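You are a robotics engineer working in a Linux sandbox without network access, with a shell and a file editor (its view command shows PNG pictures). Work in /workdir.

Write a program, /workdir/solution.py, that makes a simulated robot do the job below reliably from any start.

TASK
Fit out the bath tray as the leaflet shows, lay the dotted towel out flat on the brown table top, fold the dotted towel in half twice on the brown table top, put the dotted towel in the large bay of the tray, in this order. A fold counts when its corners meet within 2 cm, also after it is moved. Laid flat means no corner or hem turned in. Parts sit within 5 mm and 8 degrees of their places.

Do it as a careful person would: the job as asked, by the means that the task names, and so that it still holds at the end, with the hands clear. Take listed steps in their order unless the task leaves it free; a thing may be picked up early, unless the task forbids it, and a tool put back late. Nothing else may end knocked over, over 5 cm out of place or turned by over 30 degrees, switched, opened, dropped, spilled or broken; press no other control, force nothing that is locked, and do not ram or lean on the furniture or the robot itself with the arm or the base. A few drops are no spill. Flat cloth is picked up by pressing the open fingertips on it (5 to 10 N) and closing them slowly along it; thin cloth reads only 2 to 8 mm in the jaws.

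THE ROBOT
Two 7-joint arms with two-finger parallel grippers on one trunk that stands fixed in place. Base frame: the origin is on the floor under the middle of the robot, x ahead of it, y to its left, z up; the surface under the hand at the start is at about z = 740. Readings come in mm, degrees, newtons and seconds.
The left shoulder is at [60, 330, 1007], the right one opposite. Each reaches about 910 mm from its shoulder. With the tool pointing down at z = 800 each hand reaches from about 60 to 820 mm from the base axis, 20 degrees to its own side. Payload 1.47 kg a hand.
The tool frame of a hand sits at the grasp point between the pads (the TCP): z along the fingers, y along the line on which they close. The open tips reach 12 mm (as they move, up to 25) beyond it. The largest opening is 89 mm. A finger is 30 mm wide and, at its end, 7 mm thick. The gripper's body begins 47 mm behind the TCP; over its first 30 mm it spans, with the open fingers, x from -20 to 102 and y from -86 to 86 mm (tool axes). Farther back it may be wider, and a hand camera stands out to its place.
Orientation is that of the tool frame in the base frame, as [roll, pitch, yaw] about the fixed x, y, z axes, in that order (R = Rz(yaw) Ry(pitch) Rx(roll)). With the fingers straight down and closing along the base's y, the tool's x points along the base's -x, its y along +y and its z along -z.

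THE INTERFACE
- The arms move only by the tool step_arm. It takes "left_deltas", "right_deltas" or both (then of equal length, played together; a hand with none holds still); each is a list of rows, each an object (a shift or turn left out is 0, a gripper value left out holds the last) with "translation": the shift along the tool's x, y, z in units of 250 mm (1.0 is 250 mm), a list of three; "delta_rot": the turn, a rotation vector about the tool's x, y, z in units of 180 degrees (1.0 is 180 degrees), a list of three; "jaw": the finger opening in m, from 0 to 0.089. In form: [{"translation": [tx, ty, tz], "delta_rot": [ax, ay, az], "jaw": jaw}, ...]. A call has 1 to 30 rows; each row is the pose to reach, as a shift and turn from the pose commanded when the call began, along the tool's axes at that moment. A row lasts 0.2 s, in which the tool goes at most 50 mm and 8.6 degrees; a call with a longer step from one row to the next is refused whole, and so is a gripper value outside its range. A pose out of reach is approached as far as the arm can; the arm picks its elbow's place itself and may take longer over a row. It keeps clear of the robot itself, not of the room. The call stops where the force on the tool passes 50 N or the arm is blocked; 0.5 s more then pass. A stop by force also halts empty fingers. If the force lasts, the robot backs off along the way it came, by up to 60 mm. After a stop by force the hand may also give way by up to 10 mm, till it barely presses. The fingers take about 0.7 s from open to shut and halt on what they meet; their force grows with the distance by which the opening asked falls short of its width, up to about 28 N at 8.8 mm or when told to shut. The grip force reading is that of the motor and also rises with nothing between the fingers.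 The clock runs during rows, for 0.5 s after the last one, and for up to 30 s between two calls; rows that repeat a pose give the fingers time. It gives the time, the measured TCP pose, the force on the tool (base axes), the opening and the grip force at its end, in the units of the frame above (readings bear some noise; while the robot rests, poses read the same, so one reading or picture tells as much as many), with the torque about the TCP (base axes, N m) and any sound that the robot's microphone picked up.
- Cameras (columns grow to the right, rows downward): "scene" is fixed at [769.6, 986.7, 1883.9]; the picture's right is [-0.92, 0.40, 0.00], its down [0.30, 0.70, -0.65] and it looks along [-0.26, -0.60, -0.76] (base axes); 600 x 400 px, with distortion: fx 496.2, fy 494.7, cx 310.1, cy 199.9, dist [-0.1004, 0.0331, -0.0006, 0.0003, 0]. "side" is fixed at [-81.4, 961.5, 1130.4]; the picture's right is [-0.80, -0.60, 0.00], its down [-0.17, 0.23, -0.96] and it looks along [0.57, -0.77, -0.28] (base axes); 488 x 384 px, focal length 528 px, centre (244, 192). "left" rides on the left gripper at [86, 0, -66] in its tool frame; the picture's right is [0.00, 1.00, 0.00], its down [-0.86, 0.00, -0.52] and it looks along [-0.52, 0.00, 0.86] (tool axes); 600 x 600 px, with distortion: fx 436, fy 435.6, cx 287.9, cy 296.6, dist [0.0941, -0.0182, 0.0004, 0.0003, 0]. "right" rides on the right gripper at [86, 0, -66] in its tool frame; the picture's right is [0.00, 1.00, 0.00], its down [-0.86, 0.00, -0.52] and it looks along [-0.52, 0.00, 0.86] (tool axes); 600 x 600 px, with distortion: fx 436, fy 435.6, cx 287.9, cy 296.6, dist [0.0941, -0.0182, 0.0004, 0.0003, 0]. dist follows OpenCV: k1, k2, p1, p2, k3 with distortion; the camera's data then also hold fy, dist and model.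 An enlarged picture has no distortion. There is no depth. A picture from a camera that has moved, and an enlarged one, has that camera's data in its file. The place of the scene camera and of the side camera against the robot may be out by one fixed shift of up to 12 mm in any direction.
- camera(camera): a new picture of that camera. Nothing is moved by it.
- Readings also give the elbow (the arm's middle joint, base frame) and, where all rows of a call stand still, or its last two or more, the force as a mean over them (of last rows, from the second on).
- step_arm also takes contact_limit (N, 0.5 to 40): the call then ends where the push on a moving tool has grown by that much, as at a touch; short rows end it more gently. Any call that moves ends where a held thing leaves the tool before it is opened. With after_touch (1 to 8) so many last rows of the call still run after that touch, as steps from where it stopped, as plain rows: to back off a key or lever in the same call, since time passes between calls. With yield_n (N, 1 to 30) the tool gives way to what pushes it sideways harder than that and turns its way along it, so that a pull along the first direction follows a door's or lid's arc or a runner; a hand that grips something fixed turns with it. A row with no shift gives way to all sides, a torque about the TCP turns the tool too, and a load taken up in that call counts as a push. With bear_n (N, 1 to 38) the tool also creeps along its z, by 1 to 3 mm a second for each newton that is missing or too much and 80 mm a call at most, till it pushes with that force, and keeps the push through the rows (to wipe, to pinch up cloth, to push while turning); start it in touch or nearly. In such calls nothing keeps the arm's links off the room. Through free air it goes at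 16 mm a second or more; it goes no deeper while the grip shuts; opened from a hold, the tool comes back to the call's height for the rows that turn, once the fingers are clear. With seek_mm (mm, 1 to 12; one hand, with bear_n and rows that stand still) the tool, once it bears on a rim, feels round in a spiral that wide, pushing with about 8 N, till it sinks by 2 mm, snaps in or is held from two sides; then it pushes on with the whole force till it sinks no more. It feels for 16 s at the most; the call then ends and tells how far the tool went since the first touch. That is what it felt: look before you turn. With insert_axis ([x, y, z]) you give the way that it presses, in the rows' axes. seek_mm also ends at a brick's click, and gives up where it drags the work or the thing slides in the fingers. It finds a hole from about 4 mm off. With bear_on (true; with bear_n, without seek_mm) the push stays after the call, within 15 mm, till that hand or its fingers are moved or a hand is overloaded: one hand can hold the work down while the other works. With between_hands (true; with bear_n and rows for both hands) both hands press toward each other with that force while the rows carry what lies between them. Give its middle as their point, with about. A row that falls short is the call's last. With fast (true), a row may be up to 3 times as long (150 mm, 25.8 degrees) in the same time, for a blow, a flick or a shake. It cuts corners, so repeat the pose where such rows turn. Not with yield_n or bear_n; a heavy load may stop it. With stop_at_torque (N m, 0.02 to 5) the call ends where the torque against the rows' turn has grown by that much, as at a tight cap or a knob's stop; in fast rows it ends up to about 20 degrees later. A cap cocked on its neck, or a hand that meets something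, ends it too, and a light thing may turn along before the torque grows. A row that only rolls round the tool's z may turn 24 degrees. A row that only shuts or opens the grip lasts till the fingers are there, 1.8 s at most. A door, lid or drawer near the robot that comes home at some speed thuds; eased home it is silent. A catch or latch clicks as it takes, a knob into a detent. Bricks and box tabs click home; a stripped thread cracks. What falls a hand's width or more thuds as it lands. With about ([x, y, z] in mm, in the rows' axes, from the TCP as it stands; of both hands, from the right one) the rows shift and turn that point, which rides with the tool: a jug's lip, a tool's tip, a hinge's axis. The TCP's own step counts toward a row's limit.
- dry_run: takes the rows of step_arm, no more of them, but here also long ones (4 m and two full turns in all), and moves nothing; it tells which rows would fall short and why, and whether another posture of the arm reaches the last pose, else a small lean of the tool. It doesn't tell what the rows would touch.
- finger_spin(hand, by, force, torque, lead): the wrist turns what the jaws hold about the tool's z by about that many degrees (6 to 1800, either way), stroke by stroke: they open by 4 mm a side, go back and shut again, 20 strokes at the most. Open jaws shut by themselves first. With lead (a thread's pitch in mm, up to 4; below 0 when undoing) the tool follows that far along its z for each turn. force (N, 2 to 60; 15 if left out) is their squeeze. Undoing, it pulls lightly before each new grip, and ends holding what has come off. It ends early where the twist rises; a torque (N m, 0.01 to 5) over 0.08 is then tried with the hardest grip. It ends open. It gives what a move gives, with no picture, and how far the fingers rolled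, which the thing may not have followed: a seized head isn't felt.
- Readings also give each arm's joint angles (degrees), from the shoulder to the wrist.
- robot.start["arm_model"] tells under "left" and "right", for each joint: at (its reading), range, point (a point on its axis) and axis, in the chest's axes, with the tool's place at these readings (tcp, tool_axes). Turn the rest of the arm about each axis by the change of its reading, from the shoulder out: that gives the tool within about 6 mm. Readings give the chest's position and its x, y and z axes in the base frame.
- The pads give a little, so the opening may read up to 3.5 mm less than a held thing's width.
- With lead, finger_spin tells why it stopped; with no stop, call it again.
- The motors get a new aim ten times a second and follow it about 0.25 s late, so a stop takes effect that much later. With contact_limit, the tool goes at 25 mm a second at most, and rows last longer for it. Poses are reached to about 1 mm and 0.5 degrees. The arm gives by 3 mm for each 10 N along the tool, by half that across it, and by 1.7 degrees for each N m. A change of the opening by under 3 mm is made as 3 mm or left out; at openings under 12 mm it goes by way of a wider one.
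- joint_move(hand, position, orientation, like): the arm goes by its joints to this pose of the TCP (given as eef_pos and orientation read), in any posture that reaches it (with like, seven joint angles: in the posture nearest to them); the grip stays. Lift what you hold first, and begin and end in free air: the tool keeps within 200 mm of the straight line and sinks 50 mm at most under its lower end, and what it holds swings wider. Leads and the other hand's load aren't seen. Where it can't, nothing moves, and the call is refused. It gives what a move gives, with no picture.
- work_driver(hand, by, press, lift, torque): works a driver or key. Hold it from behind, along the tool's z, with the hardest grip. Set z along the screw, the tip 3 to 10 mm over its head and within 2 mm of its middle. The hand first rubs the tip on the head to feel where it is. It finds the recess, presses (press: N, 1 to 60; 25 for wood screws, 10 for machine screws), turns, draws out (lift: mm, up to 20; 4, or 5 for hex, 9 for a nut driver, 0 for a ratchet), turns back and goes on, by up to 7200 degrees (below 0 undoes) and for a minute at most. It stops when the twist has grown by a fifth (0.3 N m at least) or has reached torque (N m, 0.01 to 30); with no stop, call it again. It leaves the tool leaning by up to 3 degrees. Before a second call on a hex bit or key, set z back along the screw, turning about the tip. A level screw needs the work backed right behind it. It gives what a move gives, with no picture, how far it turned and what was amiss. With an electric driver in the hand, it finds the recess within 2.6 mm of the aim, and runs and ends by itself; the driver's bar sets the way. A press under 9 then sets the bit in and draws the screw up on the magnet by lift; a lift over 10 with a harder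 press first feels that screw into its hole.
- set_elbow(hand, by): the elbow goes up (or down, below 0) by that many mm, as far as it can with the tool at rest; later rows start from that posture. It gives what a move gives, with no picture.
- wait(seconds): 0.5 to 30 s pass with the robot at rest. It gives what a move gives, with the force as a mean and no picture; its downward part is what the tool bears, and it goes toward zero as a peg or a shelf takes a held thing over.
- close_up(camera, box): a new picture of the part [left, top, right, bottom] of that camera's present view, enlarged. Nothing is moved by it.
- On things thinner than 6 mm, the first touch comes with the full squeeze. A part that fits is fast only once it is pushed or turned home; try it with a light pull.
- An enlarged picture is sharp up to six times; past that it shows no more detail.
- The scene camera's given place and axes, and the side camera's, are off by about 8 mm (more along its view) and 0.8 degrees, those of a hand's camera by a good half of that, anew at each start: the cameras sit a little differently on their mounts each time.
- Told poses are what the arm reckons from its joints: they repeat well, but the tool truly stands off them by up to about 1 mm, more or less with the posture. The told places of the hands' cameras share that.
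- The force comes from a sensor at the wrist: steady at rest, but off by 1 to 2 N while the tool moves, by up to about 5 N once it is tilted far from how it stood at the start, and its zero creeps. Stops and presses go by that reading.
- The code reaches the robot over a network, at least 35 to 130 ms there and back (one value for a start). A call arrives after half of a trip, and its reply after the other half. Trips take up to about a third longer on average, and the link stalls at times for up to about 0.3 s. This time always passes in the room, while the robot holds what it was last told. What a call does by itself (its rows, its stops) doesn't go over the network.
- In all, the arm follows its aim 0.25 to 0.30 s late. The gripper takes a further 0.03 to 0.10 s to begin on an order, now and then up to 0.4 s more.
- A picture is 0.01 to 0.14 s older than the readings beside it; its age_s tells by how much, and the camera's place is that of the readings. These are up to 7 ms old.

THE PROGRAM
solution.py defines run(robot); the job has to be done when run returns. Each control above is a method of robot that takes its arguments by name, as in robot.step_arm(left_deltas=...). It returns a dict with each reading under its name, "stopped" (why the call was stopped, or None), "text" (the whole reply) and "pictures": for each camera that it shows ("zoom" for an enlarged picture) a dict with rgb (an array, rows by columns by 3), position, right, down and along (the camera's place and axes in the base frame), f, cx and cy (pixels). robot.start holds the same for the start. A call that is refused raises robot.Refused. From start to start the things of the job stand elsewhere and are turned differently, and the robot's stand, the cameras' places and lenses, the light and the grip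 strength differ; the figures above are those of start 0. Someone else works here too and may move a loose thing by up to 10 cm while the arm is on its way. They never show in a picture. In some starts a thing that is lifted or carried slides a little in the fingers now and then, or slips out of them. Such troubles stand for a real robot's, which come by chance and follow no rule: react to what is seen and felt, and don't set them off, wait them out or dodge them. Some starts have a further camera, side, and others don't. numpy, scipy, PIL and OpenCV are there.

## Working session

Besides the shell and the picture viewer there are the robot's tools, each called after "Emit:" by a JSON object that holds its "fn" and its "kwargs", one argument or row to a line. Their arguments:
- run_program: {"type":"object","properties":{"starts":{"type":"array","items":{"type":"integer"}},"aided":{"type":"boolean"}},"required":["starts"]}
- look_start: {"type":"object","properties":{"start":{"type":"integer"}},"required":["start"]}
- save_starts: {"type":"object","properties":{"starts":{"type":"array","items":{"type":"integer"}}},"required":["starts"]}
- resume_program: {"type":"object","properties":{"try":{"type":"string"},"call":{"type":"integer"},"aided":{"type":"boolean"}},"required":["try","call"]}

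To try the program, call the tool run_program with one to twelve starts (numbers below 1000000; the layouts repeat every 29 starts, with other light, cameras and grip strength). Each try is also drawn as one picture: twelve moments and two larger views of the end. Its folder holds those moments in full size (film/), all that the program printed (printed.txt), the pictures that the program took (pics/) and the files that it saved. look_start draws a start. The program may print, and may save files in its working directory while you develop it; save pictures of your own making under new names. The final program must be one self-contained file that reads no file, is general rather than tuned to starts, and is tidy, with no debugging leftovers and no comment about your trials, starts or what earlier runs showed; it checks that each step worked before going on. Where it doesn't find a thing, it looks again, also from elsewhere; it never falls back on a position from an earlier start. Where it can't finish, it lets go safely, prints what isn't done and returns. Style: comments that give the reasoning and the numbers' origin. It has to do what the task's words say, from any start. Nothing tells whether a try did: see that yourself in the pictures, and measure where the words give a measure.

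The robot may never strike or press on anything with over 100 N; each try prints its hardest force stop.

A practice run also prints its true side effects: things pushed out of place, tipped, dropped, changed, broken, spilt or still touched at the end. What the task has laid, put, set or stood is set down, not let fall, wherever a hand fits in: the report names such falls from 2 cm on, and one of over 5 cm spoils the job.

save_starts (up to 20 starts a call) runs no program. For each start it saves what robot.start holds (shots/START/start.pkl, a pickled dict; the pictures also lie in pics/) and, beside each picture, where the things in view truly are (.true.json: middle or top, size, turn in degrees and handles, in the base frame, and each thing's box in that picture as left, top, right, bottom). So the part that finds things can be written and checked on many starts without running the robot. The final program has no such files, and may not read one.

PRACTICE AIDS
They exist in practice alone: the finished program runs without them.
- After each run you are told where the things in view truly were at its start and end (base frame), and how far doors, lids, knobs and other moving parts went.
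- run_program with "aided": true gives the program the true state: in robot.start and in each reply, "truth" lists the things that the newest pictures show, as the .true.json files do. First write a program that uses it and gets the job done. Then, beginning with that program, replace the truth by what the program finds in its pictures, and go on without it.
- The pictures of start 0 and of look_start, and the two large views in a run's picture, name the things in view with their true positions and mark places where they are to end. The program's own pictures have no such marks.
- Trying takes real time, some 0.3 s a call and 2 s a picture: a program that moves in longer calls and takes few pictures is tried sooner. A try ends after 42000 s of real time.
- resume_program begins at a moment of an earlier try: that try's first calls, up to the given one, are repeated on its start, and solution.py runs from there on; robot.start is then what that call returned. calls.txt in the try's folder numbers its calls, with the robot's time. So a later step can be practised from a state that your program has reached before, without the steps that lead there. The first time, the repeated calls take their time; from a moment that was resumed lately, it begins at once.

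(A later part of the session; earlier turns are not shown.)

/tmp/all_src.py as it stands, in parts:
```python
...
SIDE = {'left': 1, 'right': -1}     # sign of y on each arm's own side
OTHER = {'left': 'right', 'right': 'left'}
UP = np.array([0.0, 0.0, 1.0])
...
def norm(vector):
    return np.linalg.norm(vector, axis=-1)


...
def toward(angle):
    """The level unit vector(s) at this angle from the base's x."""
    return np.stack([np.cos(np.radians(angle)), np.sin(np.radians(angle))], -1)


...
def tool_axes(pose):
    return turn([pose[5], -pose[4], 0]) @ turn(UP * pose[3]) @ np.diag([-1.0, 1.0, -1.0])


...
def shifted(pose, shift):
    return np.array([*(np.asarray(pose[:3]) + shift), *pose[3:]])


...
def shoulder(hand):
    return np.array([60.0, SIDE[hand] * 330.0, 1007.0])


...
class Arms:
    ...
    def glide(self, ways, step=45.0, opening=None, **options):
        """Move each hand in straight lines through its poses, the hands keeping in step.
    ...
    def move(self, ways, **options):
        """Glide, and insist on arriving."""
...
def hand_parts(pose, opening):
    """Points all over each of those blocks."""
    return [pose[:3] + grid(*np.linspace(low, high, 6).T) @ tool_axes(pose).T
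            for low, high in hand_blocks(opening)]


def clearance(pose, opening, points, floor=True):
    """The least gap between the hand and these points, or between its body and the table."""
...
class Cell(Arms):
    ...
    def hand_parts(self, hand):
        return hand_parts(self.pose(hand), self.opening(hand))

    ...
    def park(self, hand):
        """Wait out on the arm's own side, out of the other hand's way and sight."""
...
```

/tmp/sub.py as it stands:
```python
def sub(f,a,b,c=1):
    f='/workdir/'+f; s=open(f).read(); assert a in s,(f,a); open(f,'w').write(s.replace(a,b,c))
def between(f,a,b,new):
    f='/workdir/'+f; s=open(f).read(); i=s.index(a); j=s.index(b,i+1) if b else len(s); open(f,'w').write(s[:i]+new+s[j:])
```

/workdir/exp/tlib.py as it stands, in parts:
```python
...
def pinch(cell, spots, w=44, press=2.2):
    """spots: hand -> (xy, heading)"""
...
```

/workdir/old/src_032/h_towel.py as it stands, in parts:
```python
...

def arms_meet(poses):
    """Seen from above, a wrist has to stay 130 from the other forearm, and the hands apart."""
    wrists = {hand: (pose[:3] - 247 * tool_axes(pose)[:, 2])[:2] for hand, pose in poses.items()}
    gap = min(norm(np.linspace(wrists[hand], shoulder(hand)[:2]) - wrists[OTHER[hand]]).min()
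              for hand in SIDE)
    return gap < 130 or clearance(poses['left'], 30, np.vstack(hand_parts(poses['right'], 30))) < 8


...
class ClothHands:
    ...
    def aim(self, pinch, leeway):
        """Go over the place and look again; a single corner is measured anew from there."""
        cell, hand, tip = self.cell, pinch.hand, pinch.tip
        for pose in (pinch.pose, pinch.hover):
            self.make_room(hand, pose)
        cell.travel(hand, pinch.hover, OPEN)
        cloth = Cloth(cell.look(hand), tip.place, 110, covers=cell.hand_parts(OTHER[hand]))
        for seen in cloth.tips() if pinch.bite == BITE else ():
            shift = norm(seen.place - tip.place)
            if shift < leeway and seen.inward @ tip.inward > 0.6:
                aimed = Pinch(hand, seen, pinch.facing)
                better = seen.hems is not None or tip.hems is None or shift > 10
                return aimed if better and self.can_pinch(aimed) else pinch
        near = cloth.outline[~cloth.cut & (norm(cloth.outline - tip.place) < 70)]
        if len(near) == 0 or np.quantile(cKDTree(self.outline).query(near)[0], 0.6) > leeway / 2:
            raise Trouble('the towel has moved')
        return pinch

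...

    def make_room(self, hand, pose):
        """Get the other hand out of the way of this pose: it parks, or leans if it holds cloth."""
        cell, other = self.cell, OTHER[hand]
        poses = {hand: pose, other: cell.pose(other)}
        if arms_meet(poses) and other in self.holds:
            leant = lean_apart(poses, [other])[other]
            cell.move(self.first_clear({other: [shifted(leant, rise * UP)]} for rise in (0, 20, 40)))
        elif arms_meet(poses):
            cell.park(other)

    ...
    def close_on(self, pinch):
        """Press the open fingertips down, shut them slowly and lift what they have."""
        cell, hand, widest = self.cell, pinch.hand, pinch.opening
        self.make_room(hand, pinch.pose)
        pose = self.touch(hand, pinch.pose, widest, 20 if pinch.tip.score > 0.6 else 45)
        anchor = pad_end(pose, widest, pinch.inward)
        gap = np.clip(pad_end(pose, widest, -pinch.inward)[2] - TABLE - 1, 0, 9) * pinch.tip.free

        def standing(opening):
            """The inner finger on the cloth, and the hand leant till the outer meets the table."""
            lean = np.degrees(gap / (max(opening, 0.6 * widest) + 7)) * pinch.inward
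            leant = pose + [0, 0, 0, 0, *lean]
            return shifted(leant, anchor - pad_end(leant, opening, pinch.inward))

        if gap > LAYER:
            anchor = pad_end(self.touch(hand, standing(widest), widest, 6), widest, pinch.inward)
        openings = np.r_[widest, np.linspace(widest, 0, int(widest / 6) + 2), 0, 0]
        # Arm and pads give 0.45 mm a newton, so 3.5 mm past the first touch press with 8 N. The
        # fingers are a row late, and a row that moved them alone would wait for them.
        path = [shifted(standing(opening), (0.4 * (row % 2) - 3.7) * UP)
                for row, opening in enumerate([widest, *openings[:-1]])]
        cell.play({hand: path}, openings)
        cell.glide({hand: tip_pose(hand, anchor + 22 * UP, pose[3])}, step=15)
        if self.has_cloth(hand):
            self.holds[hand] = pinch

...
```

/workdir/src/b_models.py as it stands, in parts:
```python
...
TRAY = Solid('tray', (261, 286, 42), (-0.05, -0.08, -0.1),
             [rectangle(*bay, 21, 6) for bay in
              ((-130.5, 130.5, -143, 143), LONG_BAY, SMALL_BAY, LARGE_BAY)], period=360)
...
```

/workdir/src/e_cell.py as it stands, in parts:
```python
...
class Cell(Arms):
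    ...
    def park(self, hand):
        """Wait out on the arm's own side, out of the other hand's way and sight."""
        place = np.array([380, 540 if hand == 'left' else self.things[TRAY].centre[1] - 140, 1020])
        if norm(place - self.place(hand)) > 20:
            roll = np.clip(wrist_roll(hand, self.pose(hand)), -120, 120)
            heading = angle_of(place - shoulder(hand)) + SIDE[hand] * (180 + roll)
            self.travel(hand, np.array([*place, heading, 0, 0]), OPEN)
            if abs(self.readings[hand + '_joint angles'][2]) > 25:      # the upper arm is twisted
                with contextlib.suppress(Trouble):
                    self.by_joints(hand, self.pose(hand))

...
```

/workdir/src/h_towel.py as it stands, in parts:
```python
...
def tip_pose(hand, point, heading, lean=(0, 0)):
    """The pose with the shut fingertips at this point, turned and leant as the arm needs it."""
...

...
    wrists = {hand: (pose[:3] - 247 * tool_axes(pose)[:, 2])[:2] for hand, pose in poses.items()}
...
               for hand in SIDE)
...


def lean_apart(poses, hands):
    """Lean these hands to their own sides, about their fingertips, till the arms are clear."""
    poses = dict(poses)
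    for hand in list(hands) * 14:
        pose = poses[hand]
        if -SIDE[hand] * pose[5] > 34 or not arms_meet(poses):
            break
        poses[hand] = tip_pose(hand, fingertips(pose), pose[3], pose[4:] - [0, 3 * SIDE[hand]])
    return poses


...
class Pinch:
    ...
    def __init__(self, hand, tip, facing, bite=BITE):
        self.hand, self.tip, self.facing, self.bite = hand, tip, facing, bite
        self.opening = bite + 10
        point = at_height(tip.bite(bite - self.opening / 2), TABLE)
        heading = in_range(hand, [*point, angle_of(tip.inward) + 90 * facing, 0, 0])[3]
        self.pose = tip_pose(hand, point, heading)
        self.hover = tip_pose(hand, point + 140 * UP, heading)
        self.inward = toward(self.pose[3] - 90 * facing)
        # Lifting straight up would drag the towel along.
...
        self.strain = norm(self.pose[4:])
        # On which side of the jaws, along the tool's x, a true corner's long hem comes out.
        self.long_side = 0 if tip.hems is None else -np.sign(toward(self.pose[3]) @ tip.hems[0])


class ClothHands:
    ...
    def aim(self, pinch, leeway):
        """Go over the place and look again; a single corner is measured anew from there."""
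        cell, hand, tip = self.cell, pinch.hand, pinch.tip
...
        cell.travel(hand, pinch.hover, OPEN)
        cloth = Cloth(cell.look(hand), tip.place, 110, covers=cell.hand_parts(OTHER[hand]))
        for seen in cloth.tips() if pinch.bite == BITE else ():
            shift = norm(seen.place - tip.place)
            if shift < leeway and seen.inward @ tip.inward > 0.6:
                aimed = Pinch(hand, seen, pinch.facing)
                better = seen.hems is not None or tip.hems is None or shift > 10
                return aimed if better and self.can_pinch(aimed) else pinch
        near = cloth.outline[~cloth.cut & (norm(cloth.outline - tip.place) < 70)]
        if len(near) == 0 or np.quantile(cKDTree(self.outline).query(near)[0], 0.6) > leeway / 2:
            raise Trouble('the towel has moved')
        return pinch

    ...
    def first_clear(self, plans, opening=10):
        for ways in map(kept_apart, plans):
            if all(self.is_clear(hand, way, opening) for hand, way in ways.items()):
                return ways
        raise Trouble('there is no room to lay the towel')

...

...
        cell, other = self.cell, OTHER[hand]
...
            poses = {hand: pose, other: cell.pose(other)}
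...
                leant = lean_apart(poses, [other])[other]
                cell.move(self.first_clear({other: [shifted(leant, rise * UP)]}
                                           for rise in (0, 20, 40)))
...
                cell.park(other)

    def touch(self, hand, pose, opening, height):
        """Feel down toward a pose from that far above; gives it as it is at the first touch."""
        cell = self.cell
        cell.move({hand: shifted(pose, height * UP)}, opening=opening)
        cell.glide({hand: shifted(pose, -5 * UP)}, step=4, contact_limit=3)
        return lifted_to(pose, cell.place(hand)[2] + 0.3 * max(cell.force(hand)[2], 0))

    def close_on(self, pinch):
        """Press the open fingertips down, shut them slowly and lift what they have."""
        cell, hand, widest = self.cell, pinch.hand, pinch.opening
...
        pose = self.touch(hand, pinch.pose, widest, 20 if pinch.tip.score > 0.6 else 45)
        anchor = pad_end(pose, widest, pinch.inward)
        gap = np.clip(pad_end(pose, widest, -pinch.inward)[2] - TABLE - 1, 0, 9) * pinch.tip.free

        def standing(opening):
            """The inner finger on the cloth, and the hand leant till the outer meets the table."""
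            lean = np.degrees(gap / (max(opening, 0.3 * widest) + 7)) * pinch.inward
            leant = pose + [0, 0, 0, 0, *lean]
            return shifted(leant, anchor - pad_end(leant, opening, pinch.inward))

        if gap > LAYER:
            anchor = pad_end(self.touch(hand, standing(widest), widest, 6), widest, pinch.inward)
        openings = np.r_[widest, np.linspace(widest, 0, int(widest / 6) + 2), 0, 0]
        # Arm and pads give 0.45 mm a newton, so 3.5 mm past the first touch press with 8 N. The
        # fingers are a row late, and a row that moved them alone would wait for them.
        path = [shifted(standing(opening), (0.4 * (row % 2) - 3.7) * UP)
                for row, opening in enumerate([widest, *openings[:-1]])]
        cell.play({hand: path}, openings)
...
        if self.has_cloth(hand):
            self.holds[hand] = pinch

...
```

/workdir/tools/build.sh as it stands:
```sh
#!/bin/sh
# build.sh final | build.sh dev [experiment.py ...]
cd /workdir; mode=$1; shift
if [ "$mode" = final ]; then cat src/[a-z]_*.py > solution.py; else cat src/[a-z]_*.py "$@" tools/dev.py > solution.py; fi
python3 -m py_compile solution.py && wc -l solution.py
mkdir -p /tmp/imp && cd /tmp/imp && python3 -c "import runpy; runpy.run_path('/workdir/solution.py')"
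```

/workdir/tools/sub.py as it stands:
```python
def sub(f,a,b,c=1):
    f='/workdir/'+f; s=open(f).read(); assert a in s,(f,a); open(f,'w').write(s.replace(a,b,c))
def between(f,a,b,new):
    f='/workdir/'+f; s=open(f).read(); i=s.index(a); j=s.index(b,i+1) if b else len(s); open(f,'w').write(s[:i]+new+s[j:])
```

```bash
cd /workdir; cat src/f_parts.py
```

```text
# ---------------------------------------------------------------------------------------------
# Fitting out the tray
# ---------------------------------------------------------------------------------------------

# The leaflet's steps in its order: the part, what it goes into, where its middle then is in
# that thing's axes, and how deep it goes in.
LEAFLET_STEPS = ((STAND, TRAY, (47.1, 108, 10), 36),
                 (GREEN, STAND, (-HOLE_PITCH, 0, 20), 50),
                 (PLAIN, STAND, (0, 0, 20), 50),
                 (ORANGE, STAND, (HOLE_PITCH, 0, 20), 50),
                 (DISH, TRAY, (-78.4, 108, 10), 36),
                 (SOAP, DISH, (0, 0, 30), 8))

# How far below a part's top the fingertips go. It leaves some 22 mm of pad for a part that
# slides; the price is that the part sinks the last 2 to 10 mm into its seat by itself.
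GRIP_DEPTH = {STAND: 23, DISH: 23, SOAP: 21, GREEN: 48, PLAIN: 48, ORANGE: 48}
HELD = (1, 1, 4, 0.3, 1.5, 0.5)         # how far a part may be from where the jaws took it


def carried(hand, grasp, part, goal):
    """The pose at which a part, taken with this grasp, stands at the goal."""
    spin = goal.axes @ part.axes.T
    place = goal.centre + spin @ (grasp[:3] - part.centre)
    return in_range(hand, pose_from(place, spin @ tool_axes(grasp), 0))


def width_in_jaws(part, pose):
    return part.shape.size[abs(tool_axes(pose)[:, 1] @ part.axes).argmax()]


def backed_off(pose, distance):
    return shifted(pose, -distance * tool_axes(pose)[:, 2])


def hover_over(grasp):
    """Above the grasp, with the open fingertips higher than any part."""
    pose = backed_off(grasp, 45)
    return lifted_to(pose, max(pose[2], TABLE + 135))


class Fitter:
    """Puts the six parts into the tray.

    Only the right hand reaches the tray and mostly only the left one the parts, so the left
    hand sets each part down where the right one can take it.
    """

    def __init__(self, cell):
        self.cell = cell

    # Planning ----------------------------------------------------------------------------------

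    def awkwardness(self, hand, pose, part, points):
        """A cost for having the open hand round a part at this pose; infinite if it cannot be."""
        if not (reachable(hand, pose) and reachable(hand, shifted(hover_over(pose), 50 * UP))):
            return np.inf
        opening = width_in_jaws(part, pose) + 14
        gap = min(clearance(pose, opening, points), clearance(hover_over(pose), OPEN, points),
                  clearance(pose, opening, self.cell.leaflet, floor=False) - 10)
        on_cloth = clearance(pose, opening, self.cell.heap) < 3
        return np.inf if gap < 2 else (3 * max(14 - gap, 0) + 25 * on_cloth
                                       + 0.08 * abs(wrist_roll(hand, pose)))

    def grasps(self, hand, part, may_lean):
        """Costs and poses for taking an upright part, cheapest first."""
        shape = part.shape
        points = self.cell.obstacles(shape)
        spins = np.arange(0, 360, 90 if shape is SOAP and may_lean else shape.period or 15)
        pitches = range(-48, 49, 12) if may_lean else [0]
        rolls = range(-24, 25, 8) if may_lean and shape.period else [0]
        offsets = (0, 24, -24) if shape is STAND else [0]
        found = []
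        for spin, pitch, roll, offset in grid(spins, pitches, rolls, offsets):
            axes = part.axes @ turn(UP * spin) @ turn([roll, 0, 0]) @ tool_axes([0] * 4 + [pitch, 0])
            pad = part.world([offset, 0, shape.size[2] / 2 - GRIP_DEPTH[shape] + 6])
            if shape in (STAND, DISH) and may_lean:
                pad[2] -= 8         # room to spare on the table, for the higher of two tilted pads
            pose = in_range(hand, pose_from(pad, axes, 0))
            width = width_in_jaws(part, pose)
            pose = backed_off(pose, tip_length(width) - 6)
            lowest = hand_parts(pose, width)[0][:, 2].min() - part.skin[:, 2].min()
            pose[2] += max(3 - lowest, 0)
            cost = self.awkwardness(hand, pose, part, points)
            if cost < np.inf and lowest > -6:
                cost += abs(pitch) + 2 * abs(roll) + abs(offset) / 2 + width - shape.size[1]
                found.append((cost, pose))
        return sorted(found, key=lambda pair: pair[0])[:12]

    def cheapest(self, hand, grasps, part, goals, points):
        """The best pair of a grasp and one of these goals, or None."""
        best = (np.inf, None)
        for (cost, grasp), goal in itertools.product(grasps, goals):
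            if cost < best[0]:
                cost += self.awkwardness(hand, carried(hand, grasp, part, goal), goal, points)
                best = min(best, (cost, (grasp, goal)), key=lambda pair: pair[0])
        return best[1]

    def plan_fitting(self, part, seat, base):
        goals = [seat.moved(0, UP * spin) for spin in range(0, 360, part.shape.period or 15)]
        points = self.cell.obstacles(part.shape, base, TRAY)
        return self.cheapest('right', self.grasps('right', part, False)[:4], part, goals, points)

    def free_places(self, shape, rest, *hands):
        """Ways to put a part on bare table within reach of these hands, roomiest first."""
        cell = self.cell
        points = np.vstack([cell.obstacles(shape), cell.heap])
        tree = cKDTree(points[:, :2])
        spots = grid(np.arange(max(cell.table_edge + 45, 300), 720, 15), np.arange(-240, 600, 15))
        for hand in hands:
            spots = spots[norm(spots - shoulder(hand)[:2]) < 670]
        room = np.minimum(tree.query(spots)[0], spots[:, 0] - cell.table_edge + 10)
        merit = np.minimum(room, 115) - 0.04 * norm(spots - cell.things[TRAY].centre[:2])
        for spot in spots[np.argsort(-merit)[:60]]:
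            for yaw in sorted(range(-150, 181, 30), key=abs):
                place = Thing.on_table(shape, spot, turn(UP * yaw) @ rest)
                outline = place.skin[:, :2]
                if tree.query(outline)[0].min() > 14 and outline[:, 0].min() > cell.table_edge + 15:
                    yield place

    def plan_hand_over(self, part, seat, base):
        points = self.cell.obstacles(part.shape)
        for hand in SIDE:
            grasps = self.grasps(hand, part, True)
            for place in self.free_places(part.shape, UPRIGHT, hand, 'right') if grasps else ():
                plan = self.cheapest(hand, grasps, part, [place], points)
                if plan and self.plan_fitting(place, seat, base):
                    return hand, *plan
        raise Trouble(f'no hand can take the {part.shape.name} where it stands')

    def plan_tipping(self, part):
        """A hand, a grasp and a place that give a fallen part a quarter turn toward upright.

        It is turned about the line of the jaws, so where that cannot right it at once, it is
        first stood on end. The fingers come aslant, between its present top and the next one.
        """
        shape = part.shape
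        points = self.cell.obstacles(shape)
        rests = [turn(quarter * axis) @ part.axes for axis, size in zip(part.axes.T, shape.size)
                 for quarter in (90, -90) if abs(axis[2]) < 0.5 and size < 70]
        rests = ([rest for rest in rests if rest[2, 2] > 0.9]
                 or [rest for rest in rests if abs(rest[2, 0]) > 0.9])
        for spin, rest, hand in itertools.product((0, 180), rests, SIDE):      # camera uppermost first
            next_top = part.axes @ rest[2]
            inset = np.maximum(shape.size / 2 - GRIP_DEPTH[shape] + 10, 0)
            pad = part.world((rest[2] + part.axes[2]) * inset)
            grasps = []
            for pitch in (45, 55, 35):
                pose = in_range(hand, [*pad, angle_of(next_top) + spin, *-pitch * next_top[:2]])
                pose = backed_off(pose, tip_length(width_in_jaws(part, pose)) - 2)
                grasps.append((self.awkwardness(hand, pose, part, points), pose))
            for place in self.free_places(shape, rest, hand):
                plan = self.cheapest(hand, grasps, part, [place], points)
                if plan:
                    return hand, *plan
        raise Trouble(f'no hand can stand the {shape.name} up where it lies')

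    # Handling ----------------------------------------------------------------------------------

    def forget(self, shape, why):
        self.cell.lost[shape] = self.cell.things.pop(shape).centre
        return Trouble(why)

    def pick(self, hand, part, grasp):
        """Look once more from just above, then take the part and lift it."""
        cell, shape = self.cell, part.shape
        cell.park(OTHER[hand])
        cell.travel(hand, hover_over(grasp), OPEN)
        if not cell.recheck(cell.look(hand), shape):
            raise self.forget(shape, f'the {shape.name} is no longer where it was')
        seen = cell.things[shape]
        if norm(seen.skin - part.skin).max() > 12:
            raise Trouble(f'the {shape.name} has moved')
        grasp, width = carried(hand, grasp, part, seen), width_in_jaws(part, grasp)
        points = np.vstack([cell.obstacles(shape), cell.heap])
        spare = next((gap for gap in (30, 22) if clearance(grasp, width + gap, points) > 4), 14)
        cell.grip(min(width + spare, OPEN), hand)
        cell.move({hand: backed_off(grasp, GRIP_DEPTH[shape] + 18)})
        if cell.glide({hand: grasp}, step=5, contact_limit=8):
            raise self.forget(shape, f'the fingers met something on their way to the {shape.name}')
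        cell.recheck(cell.look(hand), shape)
        if norm(cell.things[shape].centre - seen.centre) > 8:
            raise Trouble(f'the {shape.name} has moved between the fingers')
        cell.things[shape] = seen
        cell.grip(0, hand)
        if not -5 < cell.opening(hand) - width < 9:
            raise self.forget(shape, f'the jaws did not close on the {shape.name}')
        self.note_grip(hand, cell.things.pop(shape))
        cell.move({hand: shifted(cell.pose(hand), 22 * UP)})

    def note_grip(self, hand, part):
        """The jaws centre a part between them, and square a flat-sided one to themselves."""
        axes = self.cell.axes(hand)
        if part.period:
            across = part.axes[:, abs(axes[:, 1] @ part.axes).argmax()]
            part = part.moved(0, UP * wrap(angle_of(axes[:, 1]) - angle_of(across), 180))
        centre = (part.centre - self.cell.place(hand)) @ axes
        if abs(axes[2, 1]) < 0.05:
            centre[1] = 0
        self.cell.loads[hand] = Thing(part.shape, centre, axes.T @ part.axes)

    def lower(self, hand, put, step):
        """Lower the load toward `put` till it bears; gives how far above `put` it stopped.

        A stop acts a good row late, and each millimetre too far presses with 3 N.
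        """
        heights = np.arange(0, self.cell.place(hand)[2] - put[2] - step / 2, step)[::-1]
        path = [shifted(put, height * UP) for height in heights]
        self.cell.play({hand: path}, [None] * len(path), contact_limit=5)
        return self.cell.place(hand)[2] - put[2]

    def let_go(self, hand, part):
        """Open a little, rise along the fingers, and note where the part should now be."""
        cell = self.cell
        if cell.opening(hand) < 8:
            raise Trouble(f'the {part.shape.name} slipped out')
        cell.grip(min(cell.opening(hand) + 16, OPEN), hand)
        del cell.loads[hand]
        cell.things[part.shape] = part
        pose = cell.pose(hand)
        cell.move({hand: [backed_off(pose, 45), hover_over(pose)]}, step=25)

    def set_down(self, hand, place):
        cell = self.cell
        put = carried(hand, cell.pose(hand), cell.load_at(hand, cell.pose(hand)), place)
        cell.travel(hand, shifted(put, 22 * UP))
        self.lower(hand, shifted(put, -2 * UP), 2.5)
        self.let_go(hand, place)

    def sight_seat(self, seat, base):
        """Measure the seat and the held part in one picture, so that the camera's error cancels.

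        The picture is taken from over the large bay, as the part would hide its seat. Only the
        stand can be measured in the jaws: the other parts are glossy and mirror the tray.
        """
        cell = self.cell
        holder = cell.things[base]
        put = carried('right', cell.pose('right'), cell.load_at('right', cell.pose('right')), seat)
        cell.travel('right', shifted(put, cell.things[TRAY].axes @ [-10, -65, seat.sunk + 30]))
        view, part = cell.look('right'), cell.load_at('right', cell.pose('right'))
        if part.shape is STAND:
            slid = best_of(confirm(view, part.moved(-slide * UP), 2, freedom=HELD)
                           for slide in (0, 4, 8, 12, 16))
            part = slid if is_sure(slid, 1.5) else part
        seen = confirm(view, holder, 3, cell.covers(base), STILL, 0.1)
        if not is_sure(seen):
            raise Trouble(f'the {base.name} is no longer where it was')
        return part, seat.riding(holder, seen)

    def insert(self, seat, base):
        """Put the right hand's part into its seat, which leaves under 1 mm of play a side."""
        cell = self.cell
        part, seat = self.sight_seat(seat, base)
        put = carried('right', cell.pose('right'), part, seat)
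        mouth = put[2] + seat.sunk
        tips_clear = cell.things[base].skin[:, 2].max() + tip_length(cell.opening('right')) + 1
        put = lifted_to(put, max(put[2] - 1, tips_clear))
        cell.move({'right': lifted_to(put, mouth + 18)})
        # A part that has slid in the jaws reaches the bottom early, by 12 mm at the most.
        deep_enough = min(12, mouth - put[2] - 2)
        if self.lower('right', put, 2.5) > deep_enough:
            cell.call('step_arm', right_deltas=[{}] * 3, bear_n=4, seek_mm=4)
            if self.lower('right', put, 2.5) > 12:
                raise Trouble(f'the {part.shape.name} does not go in')
        self.let_go('right', seat)

    # The steps ---------------------------------------------------------------------------------

    def seat(self, shape, base, place, depth):
        holder = self.cell.things[base]
        return Thing(shape, holder.world(place), holder.axes, depth)

    def is_seated(self, step):
        """Judge from slanting views, in which a part that sits high or askew seems shifted."""
        cell, shape = self.cell, step[0]
        for heading in (165, 115):
            view = cell.view_tray(heading)
            seat = cell.things[shape] = self.seat(*step)
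            part = confirm(view, seat, 10, cell.covers(shape), least=0.4)
            if is_sure(part, 0.7) and norm(part.centre - seat.centre) < 4.5:
                return True
        cell.lost[shape] = cell.things.pop(shape).centre
        return False

    def advance(self, step):
        """Do the next thing for this step's part; tells if it is now in its seat."""
        cell, (shape, base) = self.cell, step[:2]
        if shape not in cell.things:
            # It may have slipped out of the jaws right into its seat.
            if norm(cell.lost.get(shape, 0) - self.seat(*step).centre) < 99 and self.is_seated(step):
                return True
            cell.find(shape)
        part, seat = cell.things[shape], self.seat(*step)
        plan = part.is_upright and self.plan_fitting(part, seat, base)
        if plan:
            self.pick('right', part, plan[0])
            self.insert(plan[1], base)
            return self.is_seated(step)
        hand, grasp, spot = (self.plan_hand_over(part, seat, base) if part.is_upright
                             else self.plan_tipping(part))
        self.pick(hand, part, grasp)
        self.set_down(hand, spot)
        return False

    def put_aside(self, hand):
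        """Set the hand's load down on the side that is now lowest."""
        pose = self.cell.pose(hand)
        part = self.cell.load_at(hand, pose)
        top = max([*part.axes.T, *-part.axes.T], key=lambda axis: axis[2])
        rest = Rotation.align_vectors([UP], [top])[0].as_matrix() @ part.axes
        points = self.cell.obstacles()
        for place in self.free_places(part.shape, rest, hand):
            if self.cheapest(hand, [(0, pose)], part, [place], points):
                return self.set_down(hand, place)
        raise Trouble(f'there is no room to set the {part.shape.name} down')

    def recover(self):
        """Empty the hands and lift them clear."""
        cell = self.cell
        for hand in SIDE:
            if hand in cell.loads:
                cell.grip(0, hand)
                if cell.opening(hand) > 8:
                    self.put_aside(hand)
                else:
                    cell.lost[cell.loads.pop(hand).shape] = cell.place(hand)
            if cell.place(hand)[2] < TABLE + 130:
                cell.grip(min(cell.opening(hand) + 14, OPEN), hand)
                cell.glide({hand: hover_over(cell.pose(hand))})

    def fit(self, step):
        troubled = False
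        for _ in range(10):
            try:
                if troubled:
                    self.recover()
                    self.cell.view_tray()
                troubled = False
                if self.advance(step):
                    return True
            except Trouble as trouble:
                print(f'Trying again: {trouble}.')
                troubled = True
        self.recover()
        return False

    def fit_out(self):
        """Follow the leaflet's steps; gives the parts that could not be fitted."""
        left_out = []
        for step in LEAFLET_STEPS:
            if step[1] in left_out or not self.fit(step):
                left_out.append(step[0])
        return left_out
```

```bash
cd /workdir; cat > /tmp/e.py <<'EOF'
exec(open('/workdir/tools/sub.py').read())
f='src/h_towel.py'
between(f,'def arms_meet(poses):','def lean_apart','''def arms_meet(poses, margin=0):
    """Seen from above, a wrist has to stay 130 from the other forearm, and the hands 8 apart."""
    wrists = {hand: (pose[:3] - 247 * tool_axes(pose)[:, 2])[:2] for hand, pose in poses.items()}
    arms = min(norm(np.linspace(wrists[hand], shoulder(hand)[:2]) - wrists[OTHER[hand]]).min()
               for hand in SIDE)
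    hands = clearance(poses['left'], 30, np.vstack(hand_parts(poses['right'], 30)), floor=False)
    return min(arms - 130, hands - 8) < margin


''')
between(f,'    def make_room(self, hand, pose):','    def touch(','''    def make_room(self, hand, *way):
        """Get the other hand out of the way of these poses: it parks, or leans if it has cloth."""
        cell, other = self.cell, OTHER[hand]
        for pose in way:
            poses = {hand: pose, other: cell.pose(other)}
            if other in self.holds and arms_meet(poses):
                leant = lean_apart(poses, [other])[other]
                cell.move(self.first_clear({other: [shifted(leant, rise * UP)]}
                                           for rise in (0, 20, 40)))
            elif other not in self.holds and arms_meet(poses, 35):
                cell.park(other)

''')
sub(f,'''        for pose in (pinch.pose, pinch.hover):
            self.make_room(hand, pose)
''','''        self.make_room(hand, pinch.pose, pinch.hover)
''')
sub(f,'''        self.make_room(hand, pinch.pose)
        pose = self.touch(''','''        self.make_room(hand, pinch.pose, pinch.lifted)
        pose = self.touch(''')
sub(f,'''        # Lifting straight up would drag the towel along.
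        cell.glide({hand: tip_pose(hand, anchor + [*12 * pinch.inward, 22], pose[3])}, step=15)
''','''        cell.glide({hand: pinch.lifted}, step=15)
''')
sub(f,'''        self.inward = toward(self.pose[3] - 90 * facing)
''','''        self.inward = toward(self.pose[3] - 90 * facing)
        # Lifting straight up would drag the towel along.
        self.lifted = tip_pose(hand, point + [*(self.opening / 2 + 12) * self.inward, 24], heading)
''')
EOF
python3 /tmp/e.py && tools/build.sh final >/dev/null; cat tools/vload.py | head -20; (python3 tools/mocktest.py 0 2 10 16 > /tmp/m1.txt 2>&1 & python3 tools/mocktest.py 26 3 22 4 > /tmp/m2.txt 2>&1; wait); cat /tmp/m1.txt /tmp/m2.txt
```

```text
import pickle,glob,time,sys,os
src=''.join(open(f).read() for f in sorted(glob.glob('/workdir/src/[a-y]_*.py')))
open('/tmp/all_src.py','w').write(src)
exec(compile(src,'/tmp/all_src.py','exec'))
from PIL import Image
NAMES={'bottle stand':STAND,'blue soap dish':DISH,'yuzu soap':SOAP,'small body wash bottle':GREEN,'small conditioner bottle':PLAIN,'small shampoo bottle':ORANGE,'cypress bath tray':TRAY}
def true_things(truth):
    return {NAMES[t['name']]:Thing(NAMES[t['name']],t['centre'],turn(UP*(t['yaw']+90))) for t in truth if t['name'] in NAMES}
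def load(d):
    S=[s for s in pickle.load(open(d+'/shots.pkl','rb')) if any(s['pic'].get('dist',[0]))]
    cams={h:Camera() for h in SIDE}; V=[]; T={}; raw={}
    for s in S:
        v=View(s['pic'],cams[s['hand']],s['pos'],s['rot'],s['w']); v.tag=s['tag']; V.append(v)
        if v.camera.table_tones is None: v.camera.table_tones=np.median(tones(v.rgb[:360]).reshape(-1,3),0)
        T.update(true_things(s['truth'])); raw.update({t['name']:t for t in s['truth']})
    return V,T,raw
def draw(view,things,scale=1):
    im=cv2.resize(view.rgb.astype(np.uint8),None,fx=scale,fy=scale,interpolation=cv2.INTER_CUBIC)
    cs,_=cv2.findContours(view.open_sight,cv2.RETR_LIST,cv2.CHAIN_APPROX_NONE)
    cv2.drawContours(im,[c*scale for c in cs],-1,(255,0,255),1)
## 0 (295.0, -107.0) [626. -42.] [11. 65.] cpu 2.4 
    fold2 call 179 hands 7 [453.  -9. 776. 182.   0.  -0.] [340. -17. 779. -45.   0.  24.] {'left': 20.0, 'right': 2.5}
    fold2 call 180 hands 8 [453. -19. 786. 182.   0.   0.] [340. -17. 779. -45.   0.  24.] {'left': 30.0, 'right': 2.5} sim 458 cpu 17
## 2 (195.0, -107.0) [556. -12.] [41. 95.] cpu 1.9 
    fold2 call 168 arms 83 [ 380.  540. 1020.  251.    0.   -0.] [247. 380. 906.  45.   2.   8.]
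    fold2 call 169 arms 81 [ 380.  540. 1020.  251.    0.   -0.] [247. 381. 866.  45.   2.   7.] sim 472 cpu 17
## 10 (245.0, -257.0) [ 576. -192.] [11. 65.] cpu 1.5 
    fold2 call 174 hands 5 [396. 160. 798. 180.  -0.  -1.] [293. 156. 803.  42.   2.  28.] {'left': 2.5, 'right': 2.5}
    fold2 call 177 hands 7 [ 403. -159.  776.  182.    0.   -0.] [ 290. -167.  779.  -45.    0.   24.] {'left': 20.0, 'right': 2.5} sim 481 cpu 16
## 16 (245.0, -157.0) [ 570. -102.] [ 5. 55.] cpu 1.7 
    spread360 call 23 arms 100 [545. 367. 771. 180.   0. -36.] [ 258.  298.  904. -135.    0.    0.]
    spread360 call 24 arms 100 [545. 367. 771. 180.   0. -36.] [ 258.  298.  904. -135.    0.    0.]
    fold2 call 186 hands 7 [397. -69. 776. 182.   0.  -0.] [284. -77. 779. -45.   0.  24.] {'left': 20.0, 'right': 2.5}
    fold2 call 187 hands 8 [397. -79. 786. 182.   0.   0.] [284. -77. 779. -45.   0.  24.] {'left': 30.0, 'right': 2.5} sim 485 cpu 17
## 3 (345.0, -207.0) [ 676. -112.] [11. 95.] cpu 2.1 
    fold2 call 175 hands 7 [503. -79. 776. 182.  -0.   0.] [390. -87. 779. -45.   0.  24.] {'left': 20.0, 'right': 2.5}
    fold2 call 176 hands 8 [503. -89. 786. 182.  -0.   0.] [390. -87. 779. -45.   0.  24.] {'left': 30.0, 'right': 2.5} sim 468 cpu 17
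## 4 (395.0, -257.0) [ 726. -132.] [ 11. 125.] cpu 1.9 
    fold2 call 175 hands 7 [553. -99. 776. 182.   0.   0.] [ 440. -107.  779.  -45.    0.   24.] {'left': 20.0, 'right': 2.5}
    fold2 call 176 hands 8 [ 553. -109.  786.  182.   -0.   -0.] [ 440. -107.  779.  -45.    0.   24.] {'left': 30.0, 'right': 2.5} sim 465 cpu 17
## 22 (395.0, -307.0) [ 726. -152.] [ 11. 155.] cpu 1.9 
    fold2 call 176 hands 7 [ 553. -119.  776.  182.    0.    0.] [ 440. -127.  779.  -45.    0.   24.] {'left': 20.0, 'right': 2.5}
    fold2 call 177 hands 8 [ 553. -129.  786.  182.   -0.   -0.] [ 440. -127.  779.  -45.    0.   24.] {'left': 30.0, 'right': 2.5} sim 475 cpu 17
## 26 (295.0, -207.0) [ 626. -122.] [11. 85.] cpu 1.6 
    fold2 call 175 hands 7 [453. -89. 776. 182.   0.   0.] [340. -97. 779. -45.   0.  24.] {'left': 20.0, 'right': 2.5}
    fold2 call 176 hands 8 [453. -99. 786. 182.   0.   0.] [340. -97. 779. -45.   0.  24.] {'left': 30.0, 'right': 2.5} sim 462 cpu 16
```

```bash
cd /workdir; cat > /tmp/e.py <<'EOF'
exec(open('/workdir/tools/sub.py').read())
f='src/e_cell.py'
sub(f,'''        place = np.array([380, 540 if hand == 'left' else self.things[TRAY].centre[1] - 140, 1020])
''','''        tray = self.things[TRAY].centre[1]
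        place = np.array([380, max(tray + 870, 540) if hand == 'left' else tray - 140, 1020])
''')
EOF
python3 /tmp/e.py; sed -n 1,165p src/b_models.py
```

```text
# ---------------------------------------------------------------------------------------------
# The rigid things
#
# Each shape has its origin at its middle, x along its length and z up. Sizes were measured in
# pictures. A tint is log(red / green), log(blue / green) and the least log(green), all taken
# against the table's, which cancels a camera's colour cast.
# ---------------------------------------------------------------------------------------------

WHITE = (-0.20, 0.12, 0.25)

# The ways in which a part may come to rest, as its axes.
UPRIGHT, ON_END, ON_SIDE, UPSIDE_DOWN = map(turn, ([0, 0, 0], [0, 90, 0], [90, 0, 0], [180, 0, 0]))


def line(start, end, spacing=4.0):
    """Edge samples [x, y, z, direction] along a straight edge, clear of its ends."""
    start, end = np.array(start, float), np.array(end, float)
    count = max(int(norm(end - start) / spacing), 1)
    share = (np.arange(count)[:, None] + 1) / (count + 1)
    return np.hstack([start + share * (end - start), np.tile(unit(end - start), (count, 1))])


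def rectangle(x0, x1, y0, y1, z, spacing=4.0):
    ring = [(x0, y0, z), (x1, y0, z), (x1, y1, z), (x0, y1, z)]
    return np.vstack([line(ring[k - 1], ring[k], spacing) for k in range(4)])


def circle(x, z, radius):
    angles = np.arange(0, 360, 15)
    return np.hstack([at_height(radius * toward(angles) + [x, 0], z),
                      at_height(toward(angles + 90), 0)])


def block_edges(block):
    (x0, y0, z0), (x1, y1, z1) = block
    posts = [line((x, y, z0), (x, y, z1)) for x in (x0, x1) for y in (y0, y1)]
    return np.vstack([rectangle(x0, x1, y0, y1, z0), rectangle(x0, x1, y0, y1, z1), *posts])


class Solid:
    """A shape made of square blocks, each given by its lowest and highest corner."""

    def __init__(self, name, size, tint, edges, blocks=(), rests=(), period=180):
        self.name, self.size, self.tint = name, np.array(size, float), tint
        self.rests = (UPRIGHT, *rests)
        self.edges, self.blocks, self.period = np.vstack(edges), np.array(blocks, float), period
        self.skin = grid(*[np.linspace(-s / 2, s / 2, int(s / 10) + 2) for s in size])
        self.skin = self.skin[(abs(self.skin) > self.size / 2 - 0.1).any(1)]

    def edges_from(self, eye):
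        """The edge samples that no block hides from this eye point."""
        points = self.edges[:, :3]
        free = np.ones(len(points), bool)
        for low, high in self.blocks:
            walls = (np.array([low + 0.2, high - 0.2])[:, None] - points) / (eye - points + 1e-9)
            free &= walls.max(0).min(1) < np.maximum(walls.min(0).max(1), 0)
        return self.edges[free]


def bridge(name, length, plate, leg, rounding, tint, marks):
    """A plate 52 wide on two end legs, 50 high in all; a rounded edge shows farther in."""
    end, side, under = length / 2 - rounding, 26 - rounding / 2, 25 - plate
    blocks = [((-end, -side, under), (end, side, 25)),
              ((-end, -side, -25), (leg - end, side, under)),
              ((end - leg, -side, -25), (end, side, under))]
    return Solid(name, (length, 52, 50), tint, [*map(block_edges, blocks), *marks], blocks,
                 (ON_END, ON_SIDE, UPSIDE_DOWN))


class Bottle:
    """A round body with a sloping shoulder and a narrower cap."""
    size = np.array([32.0, 32.0, 90.0])
    period = 0
    rests = (UPRIGHT, ON_END, UPSIDE_DOWN)
    blocks = ()
    profile = ((-45, 16), (21, 16), (31, 10.5), (45, 10.5))     # height and radius

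    def __init__(self, name, tint):
        self.name, self.tint = name, tint
        heights = np.linspace(-45, 45, 12)
        radii = np.interp(heights, *zip(*self.profile))
        self.skin = np.vstack([circle(0, z, radius)[::2, :3] for z, radius in zip(heights, radii)])

    def edges_from(self, eye):
        """The outline as seen from this eye point, and the rim of the end that faces it."""
        foot, shoulder_top, neck, top = self.profile
        edges = []
        for (z0, radius), (z1, _) in ((foot, shoulder_top), (neck, top)):
            graze = np.degrees(np.arccos(min(radius / (norm(eye[:2]) + 1e-9), 1)))
            if graze > 40:
                for side in radius * toward(angle_of(eye) + np.array([-graze, graze])):
                    edges.append(line((*side, z0), (*side, z1)))
        for z, radius in (foot, top):
            rim = circle(0, z, radius)
            edges.append(rim if eye[2] / z > 1 else rim[rim[:, :2] @ eye[:2] > radius ** 2])
        return np.vstack(edges)


HOLE_PITCH = 48.4
STAND = bridge('bottle stand', 149, 12, 8, 0, None,
               [circle(k * HOLE_PITCH, z, 16.8) for k in (-1, 0, 1) for z in (13, 25)])
DISH = bridge('soap dish', 87, 14, 7, 1.2, (-0.40, 0.42, -1.5),
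              [rectangle(-33.1, 33.1, -20.6, 20.6, 25)])
SOAP_BLOCK = ((-31.2, -18.7, -12), (31.2, 18.7, 12))    # a little small, for its rounded edges
SOAP = Solid('soap', (63, 38, 26), (-0.10, -0.35, 0.2), [block_edges(SOAP_BLOCK)], [SOAP_BLOCK],
             (ON_END, ON_SIDE))
GREEN = Bottle('green bottle', (-0.52, -0.19, -0.7))
PLAIN = Bottle('white bottle', WHITE)
ORANGE = Bottle('orange bottle', (0.18, -0.62, -0.4))

# The bays as x0, x1, y0, y1 in the tray's axes.
LONG_BAY, SMALL_BAY = (-28.3, 122.5, 81, 135), (-122.5, -34.3, 81, 135)
LARGE_BAY = (-122.5, 122.5, -135, 75)
TRAY = Solid('tray', (261, 286, 42), (-0.05, -0.08, -0.1),
             [rectangle(*bay, 21, 6) for bay in
              ((-130.5, 130.5, -143, 143), LONG_BAY, SMALL_BAY, LARGE_BAY)], period=360)
BAY_FLOOR, BAY_SIZE = np.array([0, -30, -15.0]), np.array([245, 210])   # of the large bay
TRAY_WALLS = ([grid((x, x + 8), (-143, 143), (-21, 21)) for x in (-130.5, 122.5)]
              + [grid((-130.5, 130.5), (y, y + 8), (-21, 21)) for y in (-143, 74, 135)])
TRAY.skin = TRAY.skin[(abs(TRAY.skin - BAY_FLOOR)[:, :2] > BAY_SIZE / 2 - 4).any(1)]


class Thing:
    """A shape at a place, `sunk` so deep in a seat; `score` is how well a picture bore it out."""

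    def __init__(self, shape, centre, axes, sunk=0.0):
        self.shape, self.centre, self.axes = shape, np.array(centre, float), axes
        self.sunk, self.score = sunk, -1.0

    @classmethod
    def on_table(cls, shape, xy, axes):
        return cls(shape, at_height(xy, TABLE + abs(axes[2]) @ shape.size / 2), axes)

    @property
    def yaw(self):
        return angle_of(self.axes[:, 0])

    @property
    def is_upright(self):
        return self.axes[2, 2] > 0.9

    @property
    def period(self):
        """The turn about the vertical after which it looks the same; 0 if it always does."""
        return self.shape.period if abs(self.axes[2, 2]) > 0.9 else 360

    @property
    def skin(self):
        return self.world(self.shape.skin)

    def world(self, points):
        return self.centre + np.asarray(points) @ self.axes.T

    def local(self, points):
        return (points - self.centre) @ self.axes

    def moved(self, shift, spin=(0, 0, 0)):
        return Thing(self.shape, self.centre + shift, turn(spin) @ self.axes, self.sunk)

    def riding(self, before, after):
        """Where this is once what it sits in has gone from one place to another."""
        return Thing(self.shape, after.world(before.local(self.centre)),
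                     after.axes @ before.axes.T @ self.axes, self.sunk)
```

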